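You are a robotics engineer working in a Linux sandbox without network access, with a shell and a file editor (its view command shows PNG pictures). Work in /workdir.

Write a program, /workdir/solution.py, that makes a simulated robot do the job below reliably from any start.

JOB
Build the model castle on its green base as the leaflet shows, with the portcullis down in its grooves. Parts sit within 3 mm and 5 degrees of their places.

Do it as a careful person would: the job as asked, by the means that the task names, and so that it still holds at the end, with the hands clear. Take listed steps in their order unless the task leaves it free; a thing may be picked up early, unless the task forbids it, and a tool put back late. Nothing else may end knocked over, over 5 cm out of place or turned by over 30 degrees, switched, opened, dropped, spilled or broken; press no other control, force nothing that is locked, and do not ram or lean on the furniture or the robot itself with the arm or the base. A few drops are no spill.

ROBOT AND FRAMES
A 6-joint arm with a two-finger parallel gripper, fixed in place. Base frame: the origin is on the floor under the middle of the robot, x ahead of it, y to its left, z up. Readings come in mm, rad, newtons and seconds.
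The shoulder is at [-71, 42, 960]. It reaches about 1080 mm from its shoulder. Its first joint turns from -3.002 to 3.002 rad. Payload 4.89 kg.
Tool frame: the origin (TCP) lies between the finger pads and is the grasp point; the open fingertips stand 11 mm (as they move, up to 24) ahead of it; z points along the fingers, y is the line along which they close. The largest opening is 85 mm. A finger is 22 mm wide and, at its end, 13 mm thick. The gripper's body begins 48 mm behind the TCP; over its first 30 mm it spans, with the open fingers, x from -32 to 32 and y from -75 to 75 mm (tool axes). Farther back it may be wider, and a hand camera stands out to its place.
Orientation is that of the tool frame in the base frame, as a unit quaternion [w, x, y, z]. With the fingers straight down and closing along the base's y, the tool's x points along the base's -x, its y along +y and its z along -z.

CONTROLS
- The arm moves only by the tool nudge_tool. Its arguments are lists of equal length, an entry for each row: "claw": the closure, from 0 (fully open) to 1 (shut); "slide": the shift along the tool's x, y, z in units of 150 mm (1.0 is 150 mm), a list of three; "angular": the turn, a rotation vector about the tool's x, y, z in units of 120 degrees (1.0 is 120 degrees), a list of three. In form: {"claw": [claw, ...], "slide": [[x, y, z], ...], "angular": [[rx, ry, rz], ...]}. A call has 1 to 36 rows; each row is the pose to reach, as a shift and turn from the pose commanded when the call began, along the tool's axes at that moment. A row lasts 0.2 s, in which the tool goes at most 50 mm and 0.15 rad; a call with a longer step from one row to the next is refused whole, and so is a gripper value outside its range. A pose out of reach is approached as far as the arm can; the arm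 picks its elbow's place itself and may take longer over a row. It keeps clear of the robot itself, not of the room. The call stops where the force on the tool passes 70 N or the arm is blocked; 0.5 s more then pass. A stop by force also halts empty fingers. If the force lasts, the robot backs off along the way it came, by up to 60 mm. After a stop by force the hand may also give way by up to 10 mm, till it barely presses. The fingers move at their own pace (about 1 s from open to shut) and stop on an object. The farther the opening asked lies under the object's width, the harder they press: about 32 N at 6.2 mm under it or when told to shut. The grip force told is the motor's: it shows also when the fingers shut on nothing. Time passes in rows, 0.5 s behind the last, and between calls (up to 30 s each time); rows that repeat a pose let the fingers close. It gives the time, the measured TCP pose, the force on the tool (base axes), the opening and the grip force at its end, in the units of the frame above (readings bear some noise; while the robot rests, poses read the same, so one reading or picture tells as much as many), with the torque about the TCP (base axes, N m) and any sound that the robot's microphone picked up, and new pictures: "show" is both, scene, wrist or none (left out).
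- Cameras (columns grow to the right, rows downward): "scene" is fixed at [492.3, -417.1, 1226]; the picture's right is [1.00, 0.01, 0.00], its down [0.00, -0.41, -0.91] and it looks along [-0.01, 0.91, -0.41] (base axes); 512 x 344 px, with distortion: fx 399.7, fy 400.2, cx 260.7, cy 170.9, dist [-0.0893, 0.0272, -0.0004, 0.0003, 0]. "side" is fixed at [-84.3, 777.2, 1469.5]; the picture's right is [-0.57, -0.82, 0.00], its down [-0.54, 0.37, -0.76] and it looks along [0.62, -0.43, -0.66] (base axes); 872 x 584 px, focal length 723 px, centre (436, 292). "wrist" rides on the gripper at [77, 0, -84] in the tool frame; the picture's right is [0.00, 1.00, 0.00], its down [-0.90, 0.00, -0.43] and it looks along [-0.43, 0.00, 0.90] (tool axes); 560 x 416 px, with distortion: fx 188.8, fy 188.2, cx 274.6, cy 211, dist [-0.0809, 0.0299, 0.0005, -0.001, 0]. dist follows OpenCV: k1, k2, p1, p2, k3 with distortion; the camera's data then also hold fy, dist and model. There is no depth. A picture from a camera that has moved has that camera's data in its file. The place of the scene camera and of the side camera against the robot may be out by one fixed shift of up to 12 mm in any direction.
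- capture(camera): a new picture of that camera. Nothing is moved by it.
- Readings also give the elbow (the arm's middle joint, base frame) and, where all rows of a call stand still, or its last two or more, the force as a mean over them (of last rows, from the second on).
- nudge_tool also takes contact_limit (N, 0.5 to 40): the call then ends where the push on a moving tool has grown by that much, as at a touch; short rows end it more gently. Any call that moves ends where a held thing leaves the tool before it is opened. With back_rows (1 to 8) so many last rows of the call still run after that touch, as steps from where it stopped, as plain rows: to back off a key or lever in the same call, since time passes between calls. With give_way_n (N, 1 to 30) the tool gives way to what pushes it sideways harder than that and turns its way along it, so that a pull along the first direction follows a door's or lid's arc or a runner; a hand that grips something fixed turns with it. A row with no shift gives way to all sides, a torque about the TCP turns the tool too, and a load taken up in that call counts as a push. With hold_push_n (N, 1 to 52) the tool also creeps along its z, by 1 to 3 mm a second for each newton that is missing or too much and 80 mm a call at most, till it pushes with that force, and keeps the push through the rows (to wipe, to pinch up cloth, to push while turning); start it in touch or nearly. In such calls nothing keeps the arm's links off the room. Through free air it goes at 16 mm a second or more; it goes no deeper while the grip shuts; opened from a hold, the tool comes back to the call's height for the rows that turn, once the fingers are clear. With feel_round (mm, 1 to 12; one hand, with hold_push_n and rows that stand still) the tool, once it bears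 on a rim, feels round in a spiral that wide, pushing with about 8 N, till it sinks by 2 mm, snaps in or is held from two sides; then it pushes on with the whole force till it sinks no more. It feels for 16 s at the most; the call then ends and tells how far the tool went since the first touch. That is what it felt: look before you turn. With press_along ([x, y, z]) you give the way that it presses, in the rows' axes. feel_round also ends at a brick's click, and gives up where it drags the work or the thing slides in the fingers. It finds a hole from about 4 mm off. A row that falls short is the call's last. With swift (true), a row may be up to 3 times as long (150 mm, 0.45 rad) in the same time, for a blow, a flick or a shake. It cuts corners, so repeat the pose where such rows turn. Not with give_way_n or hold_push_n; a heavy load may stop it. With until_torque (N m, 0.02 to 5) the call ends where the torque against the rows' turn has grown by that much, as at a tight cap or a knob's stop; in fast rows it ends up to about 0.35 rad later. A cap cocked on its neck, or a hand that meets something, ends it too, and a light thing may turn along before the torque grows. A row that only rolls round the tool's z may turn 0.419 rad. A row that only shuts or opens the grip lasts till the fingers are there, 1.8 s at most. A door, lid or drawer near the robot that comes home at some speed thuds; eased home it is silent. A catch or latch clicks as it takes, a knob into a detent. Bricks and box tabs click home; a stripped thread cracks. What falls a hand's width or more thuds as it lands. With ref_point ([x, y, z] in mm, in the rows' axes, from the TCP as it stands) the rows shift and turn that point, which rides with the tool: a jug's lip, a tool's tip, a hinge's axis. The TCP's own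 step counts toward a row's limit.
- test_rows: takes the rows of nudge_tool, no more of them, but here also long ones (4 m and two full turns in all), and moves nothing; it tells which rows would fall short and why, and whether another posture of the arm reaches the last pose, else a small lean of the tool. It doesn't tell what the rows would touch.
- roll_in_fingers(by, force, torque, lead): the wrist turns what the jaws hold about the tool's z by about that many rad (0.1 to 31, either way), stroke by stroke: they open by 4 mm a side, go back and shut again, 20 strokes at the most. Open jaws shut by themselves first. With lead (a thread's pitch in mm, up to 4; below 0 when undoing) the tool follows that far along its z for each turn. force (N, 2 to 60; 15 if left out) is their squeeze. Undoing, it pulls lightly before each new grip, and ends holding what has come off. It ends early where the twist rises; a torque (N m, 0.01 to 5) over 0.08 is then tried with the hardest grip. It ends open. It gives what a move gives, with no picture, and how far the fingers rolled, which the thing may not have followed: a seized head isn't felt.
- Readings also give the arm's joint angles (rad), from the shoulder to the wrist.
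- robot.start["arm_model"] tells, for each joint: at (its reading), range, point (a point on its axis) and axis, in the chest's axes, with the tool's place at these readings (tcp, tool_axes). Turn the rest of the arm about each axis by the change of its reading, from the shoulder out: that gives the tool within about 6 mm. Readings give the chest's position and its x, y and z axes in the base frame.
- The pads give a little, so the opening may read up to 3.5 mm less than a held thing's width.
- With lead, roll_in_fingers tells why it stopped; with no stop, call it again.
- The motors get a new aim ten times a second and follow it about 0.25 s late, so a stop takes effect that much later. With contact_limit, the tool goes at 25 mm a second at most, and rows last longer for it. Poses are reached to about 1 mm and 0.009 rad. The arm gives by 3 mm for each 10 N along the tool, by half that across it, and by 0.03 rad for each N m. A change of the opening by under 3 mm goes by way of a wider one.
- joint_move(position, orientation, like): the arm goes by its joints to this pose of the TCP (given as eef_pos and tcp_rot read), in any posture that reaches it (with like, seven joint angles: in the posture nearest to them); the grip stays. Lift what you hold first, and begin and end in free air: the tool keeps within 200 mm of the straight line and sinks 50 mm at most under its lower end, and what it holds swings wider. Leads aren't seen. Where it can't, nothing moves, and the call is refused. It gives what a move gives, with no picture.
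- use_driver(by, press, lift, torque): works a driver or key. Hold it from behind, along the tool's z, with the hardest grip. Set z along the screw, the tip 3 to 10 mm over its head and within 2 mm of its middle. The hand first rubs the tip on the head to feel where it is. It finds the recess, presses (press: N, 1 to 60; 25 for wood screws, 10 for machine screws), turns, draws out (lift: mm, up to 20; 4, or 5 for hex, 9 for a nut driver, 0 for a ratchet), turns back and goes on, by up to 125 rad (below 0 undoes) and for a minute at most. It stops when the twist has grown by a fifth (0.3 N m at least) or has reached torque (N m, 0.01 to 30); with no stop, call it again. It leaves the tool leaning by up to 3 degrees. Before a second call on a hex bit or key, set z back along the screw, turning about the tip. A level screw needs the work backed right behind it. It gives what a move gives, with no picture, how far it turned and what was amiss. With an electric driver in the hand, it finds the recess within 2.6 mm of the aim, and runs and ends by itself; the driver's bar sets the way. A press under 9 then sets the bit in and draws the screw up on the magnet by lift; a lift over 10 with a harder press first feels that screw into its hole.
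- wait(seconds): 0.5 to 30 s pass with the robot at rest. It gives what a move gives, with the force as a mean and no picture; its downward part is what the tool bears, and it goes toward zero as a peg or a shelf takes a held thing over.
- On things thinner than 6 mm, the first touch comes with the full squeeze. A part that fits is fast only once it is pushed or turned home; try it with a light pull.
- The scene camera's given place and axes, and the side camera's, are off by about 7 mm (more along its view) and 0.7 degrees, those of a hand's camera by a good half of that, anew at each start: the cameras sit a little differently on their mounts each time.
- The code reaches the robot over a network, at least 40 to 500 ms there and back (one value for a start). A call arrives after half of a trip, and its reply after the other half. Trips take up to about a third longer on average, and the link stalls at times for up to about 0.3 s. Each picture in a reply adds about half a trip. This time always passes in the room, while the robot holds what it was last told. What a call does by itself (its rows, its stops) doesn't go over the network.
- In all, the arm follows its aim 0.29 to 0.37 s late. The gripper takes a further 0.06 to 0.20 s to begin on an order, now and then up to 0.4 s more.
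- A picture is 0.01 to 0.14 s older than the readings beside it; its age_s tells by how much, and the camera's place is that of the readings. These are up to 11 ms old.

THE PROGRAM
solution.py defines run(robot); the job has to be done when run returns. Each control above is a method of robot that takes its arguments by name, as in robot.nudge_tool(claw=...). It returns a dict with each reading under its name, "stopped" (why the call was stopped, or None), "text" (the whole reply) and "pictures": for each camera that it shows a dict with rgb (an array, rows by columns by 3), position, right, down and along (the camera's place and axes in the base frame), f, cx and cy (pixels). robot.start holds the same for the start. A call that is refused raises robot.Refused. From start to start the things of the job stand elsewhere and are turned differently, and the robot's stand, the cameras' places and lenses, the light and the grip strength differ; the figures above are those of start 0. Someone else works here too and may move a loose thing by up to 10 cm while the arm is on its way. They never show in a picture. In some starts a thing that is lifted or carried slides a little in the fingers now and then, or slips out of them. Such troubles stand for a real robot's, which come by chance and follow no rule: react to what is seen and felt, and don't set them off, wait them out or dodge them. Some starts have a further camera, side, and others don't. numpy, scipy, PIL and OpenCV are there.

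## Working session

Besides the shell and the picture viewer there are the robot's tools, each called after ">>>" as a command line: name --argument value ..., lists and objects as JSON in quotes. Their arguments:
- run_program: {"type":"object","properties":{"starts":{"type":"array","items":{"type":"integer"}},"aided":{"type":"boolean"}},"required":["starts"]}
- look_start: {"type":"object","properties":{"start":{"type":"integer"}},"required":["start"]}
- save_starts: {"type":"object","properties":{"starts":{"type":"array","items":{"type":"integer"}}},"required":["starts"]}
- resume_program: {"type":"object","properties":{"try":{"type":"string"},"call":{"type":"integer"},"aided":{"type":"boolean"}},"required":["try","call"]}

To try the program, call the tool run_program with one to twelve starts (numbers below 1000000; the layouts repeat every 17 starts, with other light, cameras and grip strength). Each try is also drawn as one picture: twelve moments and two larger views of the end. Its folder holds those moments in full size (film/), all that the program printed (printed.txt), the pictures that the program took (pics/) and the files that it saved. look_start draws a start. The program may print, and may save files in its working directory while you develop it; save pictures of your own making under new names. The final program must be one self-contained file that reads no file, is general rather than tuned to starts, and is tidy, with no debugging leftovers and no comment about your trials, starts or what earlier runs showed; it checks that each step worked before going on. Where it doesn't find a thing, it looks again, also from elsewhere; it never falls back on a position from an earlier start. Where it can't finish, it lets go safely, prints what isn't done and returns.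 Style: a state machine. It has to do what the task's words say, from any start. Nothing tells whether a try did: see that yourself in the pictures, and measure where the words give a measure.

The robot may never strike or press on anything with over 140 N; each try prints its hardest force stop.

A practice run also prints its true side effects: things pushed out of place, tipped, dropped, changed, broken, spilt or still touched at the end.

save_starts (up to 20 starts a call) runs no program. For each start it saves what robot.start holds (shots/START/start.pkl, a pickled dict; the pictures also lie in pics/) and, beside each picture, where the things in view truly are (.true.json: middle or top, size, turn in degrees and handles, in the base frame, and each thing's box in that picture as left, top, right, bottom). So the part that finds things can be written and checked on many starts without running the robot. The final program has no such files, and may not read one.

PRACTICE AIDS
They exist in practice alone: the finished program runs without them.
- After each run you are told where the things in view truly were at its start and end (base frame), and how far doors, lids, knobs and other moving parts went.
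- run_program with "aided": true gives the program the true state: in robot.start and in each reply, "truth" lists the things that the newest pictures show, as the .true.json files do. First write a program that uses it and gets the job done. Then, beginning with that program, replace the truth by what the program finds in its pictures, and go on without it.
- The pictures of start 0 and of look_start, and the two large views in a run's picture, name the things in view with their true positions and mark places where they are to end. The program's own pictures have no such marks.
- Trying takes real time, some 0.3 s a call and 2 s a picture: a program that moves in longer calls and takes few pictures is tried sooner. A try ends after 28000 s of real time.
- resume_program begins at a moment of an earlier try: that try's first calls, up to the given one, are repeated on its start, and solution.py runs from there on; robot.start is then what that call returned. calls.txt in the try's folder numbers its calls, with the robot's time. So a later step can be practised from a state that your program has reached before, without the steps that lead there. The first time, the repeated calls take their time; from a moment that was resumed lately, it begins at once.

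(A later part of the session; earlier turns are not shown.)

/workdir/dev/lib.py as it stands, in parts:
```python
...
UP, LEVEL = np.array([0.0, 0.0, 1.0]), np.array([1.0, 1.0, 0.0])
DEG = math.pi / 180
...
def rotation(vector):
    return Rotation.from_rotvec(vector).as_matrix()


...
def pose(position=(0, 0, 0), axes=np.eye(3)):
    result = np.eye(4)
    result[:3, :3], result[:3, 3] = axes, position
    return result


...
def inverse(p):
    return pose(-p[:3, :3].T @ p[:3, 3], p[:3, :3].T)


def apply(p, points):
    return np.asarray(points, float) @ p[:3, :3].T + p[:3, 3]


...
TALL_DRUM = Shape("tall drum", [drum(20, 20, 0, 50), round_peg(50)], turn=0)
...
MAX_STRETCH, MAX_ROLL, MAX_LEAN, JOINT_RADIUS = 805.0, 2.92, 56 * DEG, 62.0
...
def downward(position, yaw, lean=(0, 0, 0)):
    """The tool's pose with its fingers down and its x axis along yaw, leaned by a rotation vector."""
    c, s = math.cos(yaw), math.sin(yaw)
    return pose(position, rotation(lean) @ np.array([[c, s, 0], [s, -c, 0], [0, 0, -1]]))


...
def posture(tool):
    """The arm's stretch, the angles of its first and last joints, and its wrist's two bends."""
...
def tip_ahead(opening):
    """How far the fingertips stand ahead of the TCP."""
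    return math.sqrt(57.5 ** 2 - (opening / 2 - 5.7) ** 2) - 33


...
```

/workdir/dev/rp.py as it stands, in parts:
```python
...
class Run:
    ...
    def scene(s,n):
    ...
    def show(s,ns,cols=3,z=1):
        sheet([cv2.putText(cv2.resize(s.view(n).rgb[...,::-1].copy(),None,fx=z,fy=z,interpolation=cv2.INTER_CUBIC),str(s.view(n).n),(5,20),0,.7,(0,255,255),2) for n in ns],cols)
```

```bash
cd /workdir/dev; cat src/30_view* src/35_chart*; cat build.py dev_log.py stress.py ed.py rp.py; cat t34.py
```

```text
# ---------------------------------------------------------------- pictures

def sample(image, pixels):
    """The image's values at pixels of any array shape (..., 2)."""
    flat = np.asarray(pixels, np.float32).reshape(-1, 2)
    rows = np.vstack([flat, np.zeros((-len(flat) % 256 or 256, 2), np.float32)]).reshape(-1, 256, 2)
    values = cv2.remap(image, rows, None, cv2.INTER_LINEAR, borderMode=cv2.BORDER_REPLICATE)
    return values.reshape(-1, *image.shape[2:])[:len(flat)].reshape(pixels.shape[:-1] + image.shape[2:])


def blur(image, sigma):
    return cv2.GaussianBlur(image, (0, 0), sigma)


class View:
    """A picture with its camera. Its tones are log brightness, red over green, and green over blue."""

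    def __init__(self, picture):
        axes = Rotation.from_matrix(np.array([picture[k] for k in ("right", "down", "along")], float).T).as_matrix()
        self.pose, self.tool = pose(picture["position"], axes), None
        self.focal = np.array([picture["f"], picture.get("fy", picture["f"])])
        self.centre = np.array([picture["cx"], picture["cy"]])
        self.matrix = np.array([[self.focal[0], 0, self.centre[0]], [0, self.focal[1], self.centre[1]], [0, 0, 1]])
        self.distortion = np.array(picture.get("dist", np.zeros(5)), float)
        red, green, blue = np.log(np.asarray(picture["rgb"], np.float32) + 12).transpose(2, 0, 1)
        self.tones = np.dstack([(red + green + blue) / 3, 2.5 * (red - green), 2 * (green - blue)])
        self.size = np.array(red.shape[::-1])
        self.clear = np.ones(red.shape, np.float32)  # 0 where the hand is in the way

    @property
    def eye(self):
        return self.pose[:3, 3]

    def project(self, points):
        local = (points - self.eye) @ self.pose[:3, :3]
        depth = np.maximum(local[..., 2], 1e-3)
        x, y = np.clip(local[..., 0] / depth, -4, 4), np.clip(local[..., 1] / depth, -4, 4)
        k1, k2, p1, p2, _ = self.distortion
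        r2 = x * x + y * y
        scale = 1 + r2 * (k1 + k2 * r2)
        return np.stack([x * scale + 2 * p1 * x * y + p2 * (r2 + 2 * x * x),
                         y * scale + 2 * p2 * x * y + p1 * (r2 + 2 * y * y)], -1) * self.focal + self.centre

    def shows(self, pixels):
        """Whether the pixels are inside the picture and not behind the hand."""
        inside = ((pixels > 3) & (pixels < self.size - 4)).all(-1)
        return inside & (sample(self.clear, pixels) > 0.99)

    def slopes(self, points):
        """The pixels of the points, and how they move for each mm along x, y and z: (n, 2), (n, 2, 3)."""
        pixels = self.project(points)
        return pixels, np.stack([self.project(points + 0.1 * axis) - pixels for axis in np.eye(3)], -1) * 10


# ---------------------------------------------------------------- fitting models to pictures

@dataclass(eq=False)
class Thing:
    """A shape at a pose."""
    shape: Shape
    pose: np.ndarray

    @property
    def middle(self):
        return apply(self.pose, self.shape.middle)

    @property
    def corners(self):
        return apply(self.pose, self.shape.corners)

    @property
    def skin(self):
        return apply(self.pose, self.shape.skin)


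def in_sight(view, points, others):
    """Whether the view shows each point, past the hand and the other things."""
    seen = view.shows(view.project(points))
    if not seen.any():
        return seen
    middle = points[seen].mean(0)
    spread, way = np.linalg.norm(points[seen] - middle, axis=1).max(), unit(view.eye - middle)
    for other in others:
        off = other.middle - middle
        if np.linalg.norm(off - way * max(off @ way, 0)) < spread + other.shape.reach and seen.any():
            back = inverse(other.pose)
            seen[seen] = ~hidden(other.shape.table, apply(back, points[seen]), apply(back, view.eye))
    return seen


OFFSETS = np.arange(-6, 6.01, 0.5)  # pixels across an edge at which its strength is taken


def edge_profiles(thing, view, others):
    """For each visible edge point: its place, its pixel's motion across the edge, its weight and profile."""
    points, ways, weights = thing.shape.edges(apply(inverse(thing.pose), view.eye))
    points, ways = apply(thing.pose, points), ways @ thing.pose[:3, :3].T
    seen = in_sight(view, points, others)
    points, ways, weights = points[seen], ways[seen], weights[seen]
    pixels, slopes = view.slopes(points)
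    tangents = np.einsum("nij,nj->ni", slopes, ways)
    weights = weights * np.linalg.norm(tangents, axis=1)
    tangents = unit(tangents)
    normals = tangents[:, ::-1] * [1, -1]
    steps = np.arange(OFFSETS[0] - 1.5, OFFSETS[-1] + 1.51, 0.5)
    line = pixels[:, None] + normals[:, None] * steps[:, None]
    tones = sum(sample(view.tones, line + tangents[:, None] * k) for k in (-1.5, 0, 1.5)) / 3
    rise = (tones[:, 6:] - tones[:, :-6] + 2 * (tones[:, 5:-1] - tones[:, 1:-5]) + 2 * (tones[:, 4:-2] - tones[:, 2:-4])) / 5
    return points, np.einsum("ni,nij->nj", normals, slopes), weights, (rise ** 2).sum(-1)


NARROW = (1.1, 0.9)  # widths (pixels) within which a fit from a well-known pose looks for edges
ON_TABLE = np.array([20, 20, 0, 0, 0, 0.3])  # freedom (mm, rad) along and about x, y, z of a standing thing


def fit(thing, views, others=(), freedom=ON_TABLE, frame=np.eye(3), widths=(2.5, 1.5, 0.9), riders=()):
    """Moves the thing till its edges lie on those in the views; returns how well they then agree (0 to 1).

    freedom gives the expected size of the shift along, and the turn about, the axes of frame.
    riders are things that move with it.
    """
    total, agreement, group = np.zeros(6), 0.0, [thing, *riders]
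    for width in widths:
        parts = [edge_profiles(one, view, [o for o in [*group, *others] if o is not one]) for view in views for one in group]
        if sum(part[2].sum() for part in parts) < 25:
            return 0.0
        points, slopes, weights, strength = map(np.concatenate, zip(*parts))
        middle = thing.middle
        jacobian = np.c_[slopes @ frame, np.cross(points - middle, slopes) @ frame] * freedom
        evidence = (strength / (strength.mean(1, keepdims=True) + 0.04 ** 2)) ** 1.5
        step = np.zeros(6)
        for _ in range(14):
            miss = OFFSETS - (jacobian @ step)[:, None]
            share = evidence * np.exp(-0.5 * (miss / width) ** 2)
            share /= share.sum(1, keepdims=True) + 2.5 * width
            trust = share.sum(1) * weights / 4
            pull = (share * miss).sum(1) * weights / 4
            step += 1.6 * np.linalg.solve((jacobian.T * trust) @ jacobian + np.eye(6), jacobian.T @ pull - total - step)
        total += step
        for one in group:
            one.pose = shifted(turned(one.pose, frame @ (step * freedom)[3:], middle), frame @ (step * freedom)[:3])
        agreement = float(trust.sum() * 4 / weights.sum())
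    return agreement


def best_fit(thing, starts, views, others=(), **options):
    """Fits the thing from each starting pose and keeps the best; a narrow fit from the first wins a near tie."""
    trials = [Thing(thing.shape, start) for start in [starts[0], *starts]]
    others = [o for o in others if o is not thing]
    scores = [fit(trials[0], views, others, **{**options, "widths": NARROW})] + [fit(trial, views, others, **options) for trial in trials[1:]]
    best = int(np.argmax(scores)) if max(scores) > scores[0] + 0.015 else 0
    thing.pose = trials[best].pose
    return scores[best]


# ---------------------------------------------------------------- charts of the table

class Chart:
    """A level grid over the table, laid out along the axes of a frame; pictures are mapped onto it."""

    def __init__(self, frame, low, high, step):
        self.step = step
        self.origin = frame @ upright(*low, 0)
        self.size = tuple(int((b - a) / step) + 1 for a, b in zip(low, high))

    def places(self, cells, height=0.0):
        cells = np.asarray(cells, float)
        return apply(self.origin, np.concatenate([cells * self.step, cells[..., :1] * 0 + np.expand_dims(height, -1)], -1))

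    def cells(self, points):
        return apply(inverse(self.origin), points)[..., :2] / self.step

    def all_cells(self):
        return np.dstack(np.meshgrid(np.arange(self.size[0]), np.arange(self.size[1])))

    def flatten(self, view, image, height):
        """An image of the view mapped onto the level at this height, and where the view shows that level."""
        plane = inverse(view.pose) @ self.origin @ upright(0, 0, height)
        homography = plane[:3, [0, 1, 3]] * [self.step, self.step, 1]
        pixels = cv2.initUndistortRectifyMap(view.matrix, view.distortion, np.linalg.inv(homography), np.eye(3),
                                             self.size, cv2.CV_32FC2)[0]
        shown = cv2.remap(view.clear, pixels, None, cv2.INTER_NEAREST)
        shown *= np.add.outer(np.arange(self.size[1]) * homography[2, 1], np.arange(self.size[0]) * homography[2, 0]) \
            > 20 - homography[2, 2]
        return cv2.remap(image, pixels, None, cv2.INTER_LINEAR, borderMode=cv2.BORDER_REPLICATE), shown


def relief(chart, things):
    """The height of the things over each cell of the chart."""
    heights = np.zeros(chart.size[::-1], np.float32)
    for thing in things:
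        cells = chart.cells(thing.corners)
        (left, top), (right, bottom) = (np.clip(c, 0, chart.size).astype(int) for c in (cells.min(0), cells.max(0) + 2))
        x, y = np.meshgrid(np.arange(left, right) * chart.step, np.arange(top, bottom) * chart.step)
        for solid in thing.shape.solids if x.size else ():
            a, b, c, d = (solid.planes @ inverse(thing.pose) @ chart.origin).T[..., None, None]
            c = np.where(np.abs(c) < 1e-4, 1e-4, c)
            z = -(a * x + b * y + d) / c
            upper, lower = np.where(c > 0, z, 1e6).min(0), np.where(c < 0, z, -1e6).max(0)
            heights[top:bottom, left:right] = np.maximum(heights[top:bottom, left:right], np.where(upper >= lower, upper, 0))
    return heights


def distance_to(mask, chart):
    """How far each cell of the chart is from the mask."""
    return np.minimum(cv2.distanceTransform(np.uint8(~mask), cv2.DIST_L2, 5), 500) * chart.step


def edge_plane(chart, views, height):
    """The edges on which the views agree at one height: a vector at twice the angle of each edge's normal."""
    total = np.zeros((*chart.size[::-1], 3), np.float32)
    for view in views:
        tones, shown = chart.flatten(view, view.tones, height)
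        left, top, width, depth = cv2.boundingRect(shown.astype(np.uint8))
        if min(width, depth) < 8:
            continue
        crop = np.s_[top:top + depth, left:left + width]
        dx, dy = (cv2.Sobel(tones[crop], -1, *order, scale=1 / 8) for order in ((1, 0), (0, 1)))
        xx, yy, xy = (cv2.transform(a * b, np.ones((1, 3))) for a, b in ((dx, dx), (dy, dy), (dx, dy)))
        energy = xx + yy
        column, row = chart.cells(view.eye)
        aside = np.add.outer((np.arange(top, top + depth, dtype=np.float32) - np.float32(row)) ** 2,
                             (np.arange(left, left + width, dtype=np.float32) - np.float32(column)) ** 2)
        above = float(max(view.eye[2] - chart.origin[2, 3] - height, 30) / chart.step)
        weight = shown[crop] / (1 + (aside / above ** 2) ** 2)
        scale = weight / (0.6 * energy + 0.6 * cv2.blur(energy, (7, 7)) + 0.022 ** 2)
        total[crop] += cv2.merge([(xx - yy) * scale, 2 * xy * scale, weight])
    return total[..., :2] / (total[..., 2:] + 0.5)


def filled_plane(chart, views, height):
    """How surely the level at this height is taken up: few of the views see bare table through it."""
    maps = [chart.flatten(view, view.free, height) for view in views]
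    bare = sum(free * shown for free, shown in maps) / (sum(shown for _, shown in maps) + 0.5)
    return np.clip(1.25 - 2.5 * bare, 0, 1)


def carved_plane(chart, views, height):
    """Where the level at this height may be taken up: hardly any view sees bare table through it."""
    return sum(np.multiply(*chart.flatten(view, view.free, height)) for view in views) < 1.3


import glob,sys,re
src=''.join(open(f).read() for f in sorted(glob.glob('/workdir/dev/src/*.py')))
lg=open('/workdir/dev/dev_log.py').read()
open('/workdir/dev/lib.py','w').write(src+'\n'+lg)
if sys.argv[1:]==['final']:
    out=''.join(l for l in src.splitlines(True) if not re.match(r'\s*log\(',l))
    open('/workdir/solution.py','w').write(out.rstrip()+'\n')
elif len(sys.argv)>1:
    extra=''.join(open(f).read() for f in sys.argv[1:] if f!='-')
    open('/workdir/solution.py','w').write(src+'\n'+lg+'\n'+extra)
import pickle, traceback, time as _time
np.set_printoptions(suppress=True, linewidth=200)
_OUT=[]
def truth_errors(job):
    tr=job.robot.truth; out=[]; sc=job.scene
    if not tr: return ''
    for t in tr:
        c=np.array(t['centre']); things=[p for p in sc.things if p.shape.name.split()[-1] in t['name'] and p.shape not in (ROOF,)]
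        if not things: continue
        p=min(things,key=lambda p:np.linalg.norm(p.middle-c)); d=(c-p.middle)@sc.base.pose[:3,:3]
        if np.linalg.norm(d)>2.2 or t.get('tilt',0)>3: out.append(f"{t['name']} {d.round()} tilt {t.get('tilt')}")
    return 'TRUTH '+'; '.join(out) if out else ''
_SNAP=[]
def snap(job,name):
    sc,cam=job.scene,job.camera; T=lambda t:t and (t.shape.name,t.pose.copy())
    d=dict(n=job.robot.n,state=name,mount=cam.mount,white=cam.white,bare=cam.bare,held=job.load and job.load.in_hand)
    if sc:
        d.update(origin=sc.chart.origin,base=sc.base.pose,built=[T(s.part) for s in sc.slots],loose=[T(t) for t in sc.loose],fixed=[T(t) for t in sc.fixed],
                 slot=job.slot and sc.slots.index(job.slot),part=job.errand and T(job.errand.part),pick=job.errand and job.errand.pick.tool,width=job.errand and job.errand.width)
        if name=='PLAN' and not any('clutter' in x for x in _SNAP): d.update(clutter=sc.clutter.astype(np.uint8),top=sc.table_top.copy())
    _SNAP.append(d)
def log(*a, quiet=False, state=None, truth=None):
    if not _OUT: _OUT.extend([open('out.txt','w'),open('all.txt','w')])
    if state is not None: snap(state,a[1])
    if truth is not None: a=a+(truth_errors(truth),)
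    for f in _OUT[quiet:]: print(*a, file=f, flush=True)
class Spy:
    def __init__(s, robot):
        s.r=robot; s.start=robot.start; s.Refused=robot.Refused; s.n=0; s.truth=robot.start.get('truth'); s.calls=[('start',{},s.strip(robot.start))]
    def strip(s,r):
        r=dict(r); r['pictures']={k:{a:b for a,b in v.items() if a!='rgb'} for k,v in (r.get('pictures') or {}).items()}; return r
    def __getattr__(s, name):
        def call(**kw):
            r=getattr(s.r,name)(**kw); s.n+=1; s.calls.append((name,kw,s.strip(r)))
            if r.get('truth'): s.truth=r['truth']
            return r
        return call
def run(robot):
    spy=Spy(robot); t0=_time.process_time()
    try: Builder(spy).run()
    except Exception: log(traceback.format_exc())
    finally:
        log('cpu',round(_time.process_time()-t0),'calls',spy.n); pickle.dump((spy.calls,_SNAP),open('calls.pkl','wb'))
import random
_B=Builder
class Builder(_B):
    """lay each kind of part on its side, then stand it up again"""
    def plan(self):
        sc=self.scene
        if not hasattr(self,'todo'):
            self.rng=random.Random(int(abs(sc.base.pose[0,3])*100)); self.todo=[s for s in FINDING_ORDER if s is not PORTCULLIS]; self.rng.shuffle(self.todo); self.cur=None; self.sab=False; self.todo=[s for s in self.todo if s not in (LONG_WALL,CONE)][:7]
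        if self.last_seen is not None: return State.SEARCH
        while True:
            if self.cur is None:
                if not self.todo: return State.DONE
                self.cur=self.todo.pop(); self.slot=next(s for s in sc.slots if s.shape is self.cur); self.slot.on=(); self.left=self.rng.choice([1,1,2]); self.count=0
            parts=[p for p in sc.loose if p.shape is self.cur]; self.count+=1
            if not parts or self.count>7: log('  STRESS FAIL',self.cur.name); self.cur=None; continue
            if self.left:
                self.left-=1; part=max(parts,key=lambda p:round(tilt(p.pose),1)); room=Room(sc,part.middle,without=part); axes=part.pose[:3,:3]; opts=[]
                for axis,angle,new in quarter_turns(self.cur,axes):
                    if new[2,2]>axes[2,2]+.1: continue
                    es=[Errand(part,pk,g.width,g.cost+pk.cost,resting(self.cur,new)) for g in turning_grips(self.cur,axes,axis,angle) for pk in [room.stance(part.pose@g.tool,g.width)]]
                    if es and min(es,key=cost_of).cost<math.inf: opts.append(min(es,key=cost_of))
                if not opts: log('  STRESS cannot topple',self.cur.name); self.left=0; continue
                self.errand=self.rng.choice(opts); self.sab=True; log('  STRESS topple',self.cur.name,'to up axis',self.errand.rest[2,:3].round(1)); return State.APPROACH
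            lying=[p for p in parts if tilt(p.pose)>.2]
            if not lying: log('  STRESS upright',self.cur.name,'missing',sc.missing(self.cur),truth=self); self.cur=None; continue
            self.errand=plan_errand(sc,lying,self.slot); self.sab=False
            log('  STRESS erect',self.cur.name,'up axis',lying[0].pose[2,:3].round(1),'cost',round(self.errand.cost,1))
            if self.errand.cost==math.inf: log('  STRESS FAIL no grip',self.cur.name); self.cur=None; continue
            return State.APPROACH
    def set_down(self):
        nxt=_B.set_down(self)
        if self.load is None and self.scene.loose[-1].shape is self.cur:
            p=self.scene.loose[-1]; self.robot.calls[-1][2]['expect']=(p.shape.name,p.pose.copy())
            if self.sab: self.scene.loose.pop()
        return nxt
    def fail(self,trouble):
        log('  STRESS FAIL',trouble)
        if self.load or not self.scene: return _B.fail(self,trouble)
        self.cur=None; self.last_seen=None; return State.PLAN
def sub(f,a,b):
    f='/workdir/dev/src/'+next(n for n in sorted(__import__('os').listdir('/workdir/dev/src')) if n.startswith(f))
    s=open(f).read(); assert a in s,(f,a); open(f,'w').write(s.replace(a,b,1))
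def cut(f,a,b,new):
    f='/workdir/dev/src/'+next(n for n in sorted(__import__('os').listdir('/workdir/dev/src')) if n.startswith(f))
    s=open(f).read(); i=s.index(a); j=s.index(b,i+1) if b else len(s); open(f,'w').write(s[:i]+new+s[j:])
from dbg import *
import lib,sys,os
from PIL import Image
lib._OUT.extend([sys.stdout,open('/tmp/allx.txt','w')])
SH={x.name:x for x in vars(lib).values() if isinstance(x,Shape)}
class Run:
    def __init__(s,name):
        s.dir=sorted(glob.glob(f'/workdir/runs/{name}'))[-1];d=pickle.load(open(s.dir+'/calls.pkl','rb'))
        s.calls,s.snaps=d if isinstance(d,tuple) else (d,[])
        s.files={};k=0;fs=sorted(glob.glob(s.dir+'/pics/*_wrist.png'),key=lambda f:int(f.split('/')[-1].split('_')[0]))
        s.pics=[i for i,c in enumerate(s.calls) if 'wrist' in c[2]['pictures']]
        assert len(fs)==len(s.pics),(len(fs),len(s.pics))
        s.files=dict(zip(s.pics,fs));s.cam=mkcam(s.reply(0))
        if s.snaps: x=s.snaps[-1];s.cam.mount,s.cam.white,s.cam.bare=x['mount'],x['white'],x['bare']
    def reply(s,n):
        r=dict(s.calls[n][2])
        if n in s.files: r['pictures']={'wrist':dict(r['pictures']['wrist'],rgb=np.array(Image.open(s.files[n]).convert('RGB')))}
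        return r
    def view(s,n):
        n=max(i for i in s.pics if i<=n);r=s.reply(n);v=s.cam.view(r);v.rgb=r['pictures']['wrist']['rgb'];v.n=n;return v
    def snap(s,n): return [x for x in s.snaps if x['n']<=n][-1]
    def scene(s,n):
        x=s.snap(n);T=lambda t:t and Thing(SH[t[0]],t[1].copy())
        S=Scene(Thing(BASE,x['origin']@upright(520,180,0)));S.base.pose=x['base'].copy()
        for sl,t in zip(S.slots,x['built']): sl.part=T(t)
        S.loose=[T(t) for t in x['loose']];S.fixed=[T(t) for t in x['fixed']]
        c=[y for y in s.snaps if 'clutter' in y]
        if c: S.clutter,S.table_top=c[0]['clutter'].astype(np.float32),c[0]['top']
        S.part=T(x['part']);S.held=x['held'];S.slot=x['slot'] is not None and S.slots[x['slot']]
        S.loose=[S.part if S.part and np.allclose(t.pose,S.part.pose) else t for t in S.loose]
        return S
    def show(s,ns,cols=3,z=1):
        sheet([cv2.putText(cv2.resize(s.view(n).rgb[...,::-1].copy(),None,fx=z,fy=z,interpolation=cv2.INTER_CUBIC),str(s.view(n).n),(5,20),0,.7,(0,255,255),2) for n in ns],cols)
from rp import *
def why(room,tool,width):
    stretch,_,roll,joints=posture(tool)
    if not reachable(tool): return 'roll' if stretch<805 else 'far'
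    if not reachable(shifted(tool,UP*70)): return 'far70'
    if -tool[2,2]<=math.cos(MAX_LEAN): return 'lean'
    if room.around(joints-UP*JOINT_RADIUS)[0]<JOINT_RADIUS: return 'joint'
    pts=apply(tool,hand_skin(min(85,round(width+5))))
    if pts[:,2].min()<room.table+1.5: return 'table'
    return 'ok' if room.stance(tool,width).cost<math.inf else 'things'
R=Run('014_start10');S=R.scene(70);x=R.snap(70)
held=x['held'];tool=R.view(70).tool;part=Thing(TALL_DRUM,tool@held);print(part.pose.round(2),tool.round(2))
ax=S.part.pose[:3,:3]
for a,an,new in quarter_turns(TALL_DRUM,R.scene(62).loose[0].pose[:3,:3]*0+[t for t in R.scene(62).loose if t.shape is TALL_DRUM and gap(t.pose,part.pose)<9][0].pose[:3,:3]):
    rest=resting(TALL_DRUM,new)
    if rest[2,1]>-.9: continue
    print(Counter(why(room,upright(*spot,t*DEG)@rest@inverse(held),40) for spot in free_spots(S,part,4) for room in [Room(S,spot)] for t in range(0,360,15)),tilt(rest@inverse(held))/DEG)
for name,n,sh in(('014_start10',62,LONG_WALL),('014_start25',400,LONG_WALL),('014_start25',400,TURRET),('014_start25',400,BATTLEMENT)):
    R=Run(name);S=R.scene(n);p=max([t for t in S.loose if t.shape is sh],key=lambda t:tilt(t.pose));room=Room(S,p.middle,without=p);ax=p.pose[:3,:3]
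    print(sh.name,apply(inverse(S.base.pose),p.middle).round(),[(a,[why(room,p.pose@g.tool,g.width) for g in turning_grips(sh,ax,a,an)]) for a,an,new in quarter_turns(sh,ax) if turns_to_stand(sh,new,1)<turns_to_stand(sh,ax)])
```

```bash
cd /workdir/dev; ls /workdir/runs | tail -10; tail -25 /workdir/runs/015_start31/out.txt; cat /workdir/runs/015_start31/printed.txt | tail -5; cat sm.py; cat > t40.py <<'EOF'
from rp import *
R=Run('015_start31'); n=R.snaps[-1]['n']; S=R.scene(n)
print(S.base.pose.round(1))
for t in S.loose+S.fixed: print(t.shape.name,t.pose[:3,3].round(),apply(inverse(S.base.pose),t.pose[:3,3]).round())
p=[t for t in S.loose if t.shape is TALL_DRUM]
for part in p:
  for lean in range(0,70,5):
    best=None
    for yaw in range(0,360,5):
        tool=downward(part.pose[:3,3]+UP*36,yaw*DEG)@pose(axes=rotation([0,lean*DEG,0]))@pose((0,0,9-tip_ahead(40)))
        s=posture(tool)
        if abs(s[2])<MAX_ROLL and (best is None or s[0]<best[0]): best=(s[0],yaw,s[2])
    best2=None
    for yaw in range(0,360,5):
        tool=downward(part.pose[:3,3]+UP*36,yaw*DEG)@pose(axes=rotation([0,-lean*DEG,0]))@pose((0,0,9-tip_ahead(40)))
        s=posture(tool)
        if abs(s[2])<MAX_ROLL and (best2 is None or s[0]<best2[0]): best2=(s[0],yaw,s[2])
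    print(lean,np.round(best,2),np.round(best2,2))
EOF
python3 t40.py
```

```text
014_start10
014_start25
015_start11
015_start12
015_start13
015_start18
015_start25
015_start31
015_start7
015_start8
  in hand 0.81 [ 1.  -0.3 -0. ] [0.1 1.7 0. ] 32.3 like 0.72 0.15
  castle 0.8 [-0.5  0.2] -0.1
[106] 285s SEAT tall drum
  in hand 0.83 [0.4 0.1 0. ] [-0.1  0.9  0. ] 32.3 like 0.72 0.15
  castle 0.81 [0.2 0.4] 0.1
  over [ 0.2 -0.3  9. ] None
  press [ 0.5 -0.4  0.1] [-0.2  0.1  0.6] stop
[116] 297s RELEASE tall drum
  castle 0.84 [-0.2 -0.4] -0.0
  
  placed tall drum 0.89 [ 0.2  0.  -0.1] 0.4
[120] 303s PLAN tall drum
  errand [277. 337.   0.] cost 12.8 open 49 lean 40 
[120] 303s APPROACH tall drum
  follow 0.9 0.6 0.0 col 0.87 bare 0.0
[122] 313s GRASP tall drum
  follow 0.42 0.2 0.0 col 0.0 bare 0.62
  no grasp None [ 0.   0.  -1.8]
[129] 323s SEARCH tall drum
  confirm tall drum 0 221 [(0, 221), (0, 221), (0, 221), (0, 221), (90, 31), (90, 30)]
  search [] 
[136] 340s PLAN tall drum
  errand [276. 413.   0.] cost inf open 0 lean 180 
[136] 340s GIVE_UP tall drum
cpu 58 calls 137
Stopped, since there is no way to take hold of the tall drum. Not built in: tall drum, long wall, short wall, short wall, gate pier, gate pier, portcullis, lintel, battlement, battlement, short drum, short drum, cone roof, cone roof, keep roof, turret
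"""summarise runs: python3 sm.py 011"""
import sys,glob,re
fl=lambda l:[float(x) for x in re.findall(r'-?\d+\.\d*',l)]
for d in sorted(glob.glob(f'/workdir/runs/{sys.argv[1]}*')):
    L=open(d+'/out.txt').read().splitlines();print('==',d.split('/')[-1],L[-1],'|',open(d+'/printed.txt').read().strip()[:90])
    cur='';overs=0;out=[];prev=''
    for l in L:
        if l.startswith('['):
            m=l.split();cur=m[0]+' '+' '.join(m[2:])
            if m[2]=='SEARCH': out.append(cur)
            if m[2]=='RELEASE' and overs>2: out.append(f'{cur}: {overs} tries')
            if m[2]=='RELEASE' or m[2]=='PLAN': overs=0
            continue
        w=l.split()
        if not w: continue
        bad=False
        if w[0]=='over': overs+=1
        if w[0]=='follow': bad=float(w[1])<.6 or float(w[2])>2.5
        if w[0]=='gripped': bad=float(w[1])<.6 or max(map(abs,fl(l)[1:]))>1.6
        if w[0]=='castle': bad=float(w[1])<.65 or max(map(abs,fl(l)[1:]))>2
        if w[0]=='in': bad=float(w[2])<.55 or max(map(abs,fl(l)[1:7]))>2.5
        if w[0]=='placed': bad=fl(l)[0]<.6 or max(map(abs,fl(l)[1:]))>2
        if w[0]=='final': bad=fl(l)[0]<.55 or fl(l)[1]>2 or fl(l)[2]>3
        pass
        if w[0] in('dropped','no','Traceback','File','SLID','confirm') or 'NOTE' in l or 'Error' in l or 'TRUTH' in l or 'STOP' in l: bad=True
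        if bad: out.append(f'{cur}: {" ".join(l.split())}')
        prev=l
    n=int(sys.argv[2]) if len(sys.argv)>2 else 14
    for o in out[:n]: print('  ',o[:200])
    if len(out)>n: print('   ...',len(out)-n,'more')
[[  0.7   0.7   0.  489.1]
 [ -0.7   0.7   0.  437.3]
 [  0.    0.    1.  740.1]
 [  0.    0.    0.    1. ]]
cone roof [715. 401. 740.] [189. 128.   0.]
cone roof [363. 821. 740.] [-355.  193.    0.]
short drum [487. 645. 740.] [-144.  149.    0.]
short drum [652. 350. 740.] [179.  48.   0.]
turret [465. 281. 740.] [  90. -130.    0.]
portcullis [375. 554. 743.] [-163.    7.    3.]
battlement [244. 537. 740.] [-247.  -96.    0.]
battlement [555. 269. 740.] [163. -78.   0.]
keep roof [585. 556. 740.] [-11. 152.   0.]
lintel [416. 622. 740.] [-180.   84.    0.]
long wall [608. 640. 740.] [-52. 229.   0.]
gate pier [660. 485. 740.] [ 92. 152.   0.]
gate pier [393. 725. 740.] [-267.  143.    0.]
short wall [314. 612. 740.] [-248.    7.    0.]
short wall [656. 202. 740.] [282. -57.   0.]
tall drum [974. 548. 740.] [276. 413.   0.]
leaflet [842. 484. 740.] [225. 276.   0.]
leaflet [474. 849. 740.] [-293.  289.    0.]
portcullis holder [375. 554. 740.] [-163.    7.    0.]
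0 [959.89   0.    -2.73] [959.89   0.    -2.73]
5 [937.46  40.     2.85] [937.18 210.    -0.11]
10 [915.84  40.     2.85] [915.35 210.    -0.11]
15 [895.29  40.     2.85] [894.62 210.    -0.11]
20 [876.03  40.     2.85] [875.25 210.    -0.11]
25 [858.31  40.     2.85] [857.48 210.    -0.11]
30 [842.38  40.     2.86] [841.51 215.    -0.19]
35 [828.5   40.     2.87] [827.59 215.    -0.19]
40 [816.91  40.     2.88] [815.95 215.    -0.18]
45 [807.81  40.     2.9 ] [806.81 215.    -0.17]
50 [801.41  40.     2.91] [800.34 215.    -0.16]
55 [800.42  45.     2.87] [796.66 215.    -0.14]
60 [800.04  45.     2.9 ] [795.85 215.    -0.13]
65 [807.35  50.     2.87] [797.93 215.    -0.11]
```

```bash
cd /workdir/dev; ls /workdir/runs/015_start31 /workdir/runs/015_start31/film; python3 -c "
from rp import *
R=Run('015_start31'); R.show([122,127,130,131,132,134,135,136],4)"
```

```text
/workdir/runs/015_start31:
all.txt
calls.pkl
calls.txt
film
film.png
out.txt
pics
printed.txt
solution.py

/workdir/runs/015_start31/film:
00_0s.png
01_19s.png
02_34s.png
03_54s.png
04_106s.png
05_120s.png
06_146s.png
07_164s.png
08_210s.png
09_266s.png
10_301s.png
11_344s.png
```

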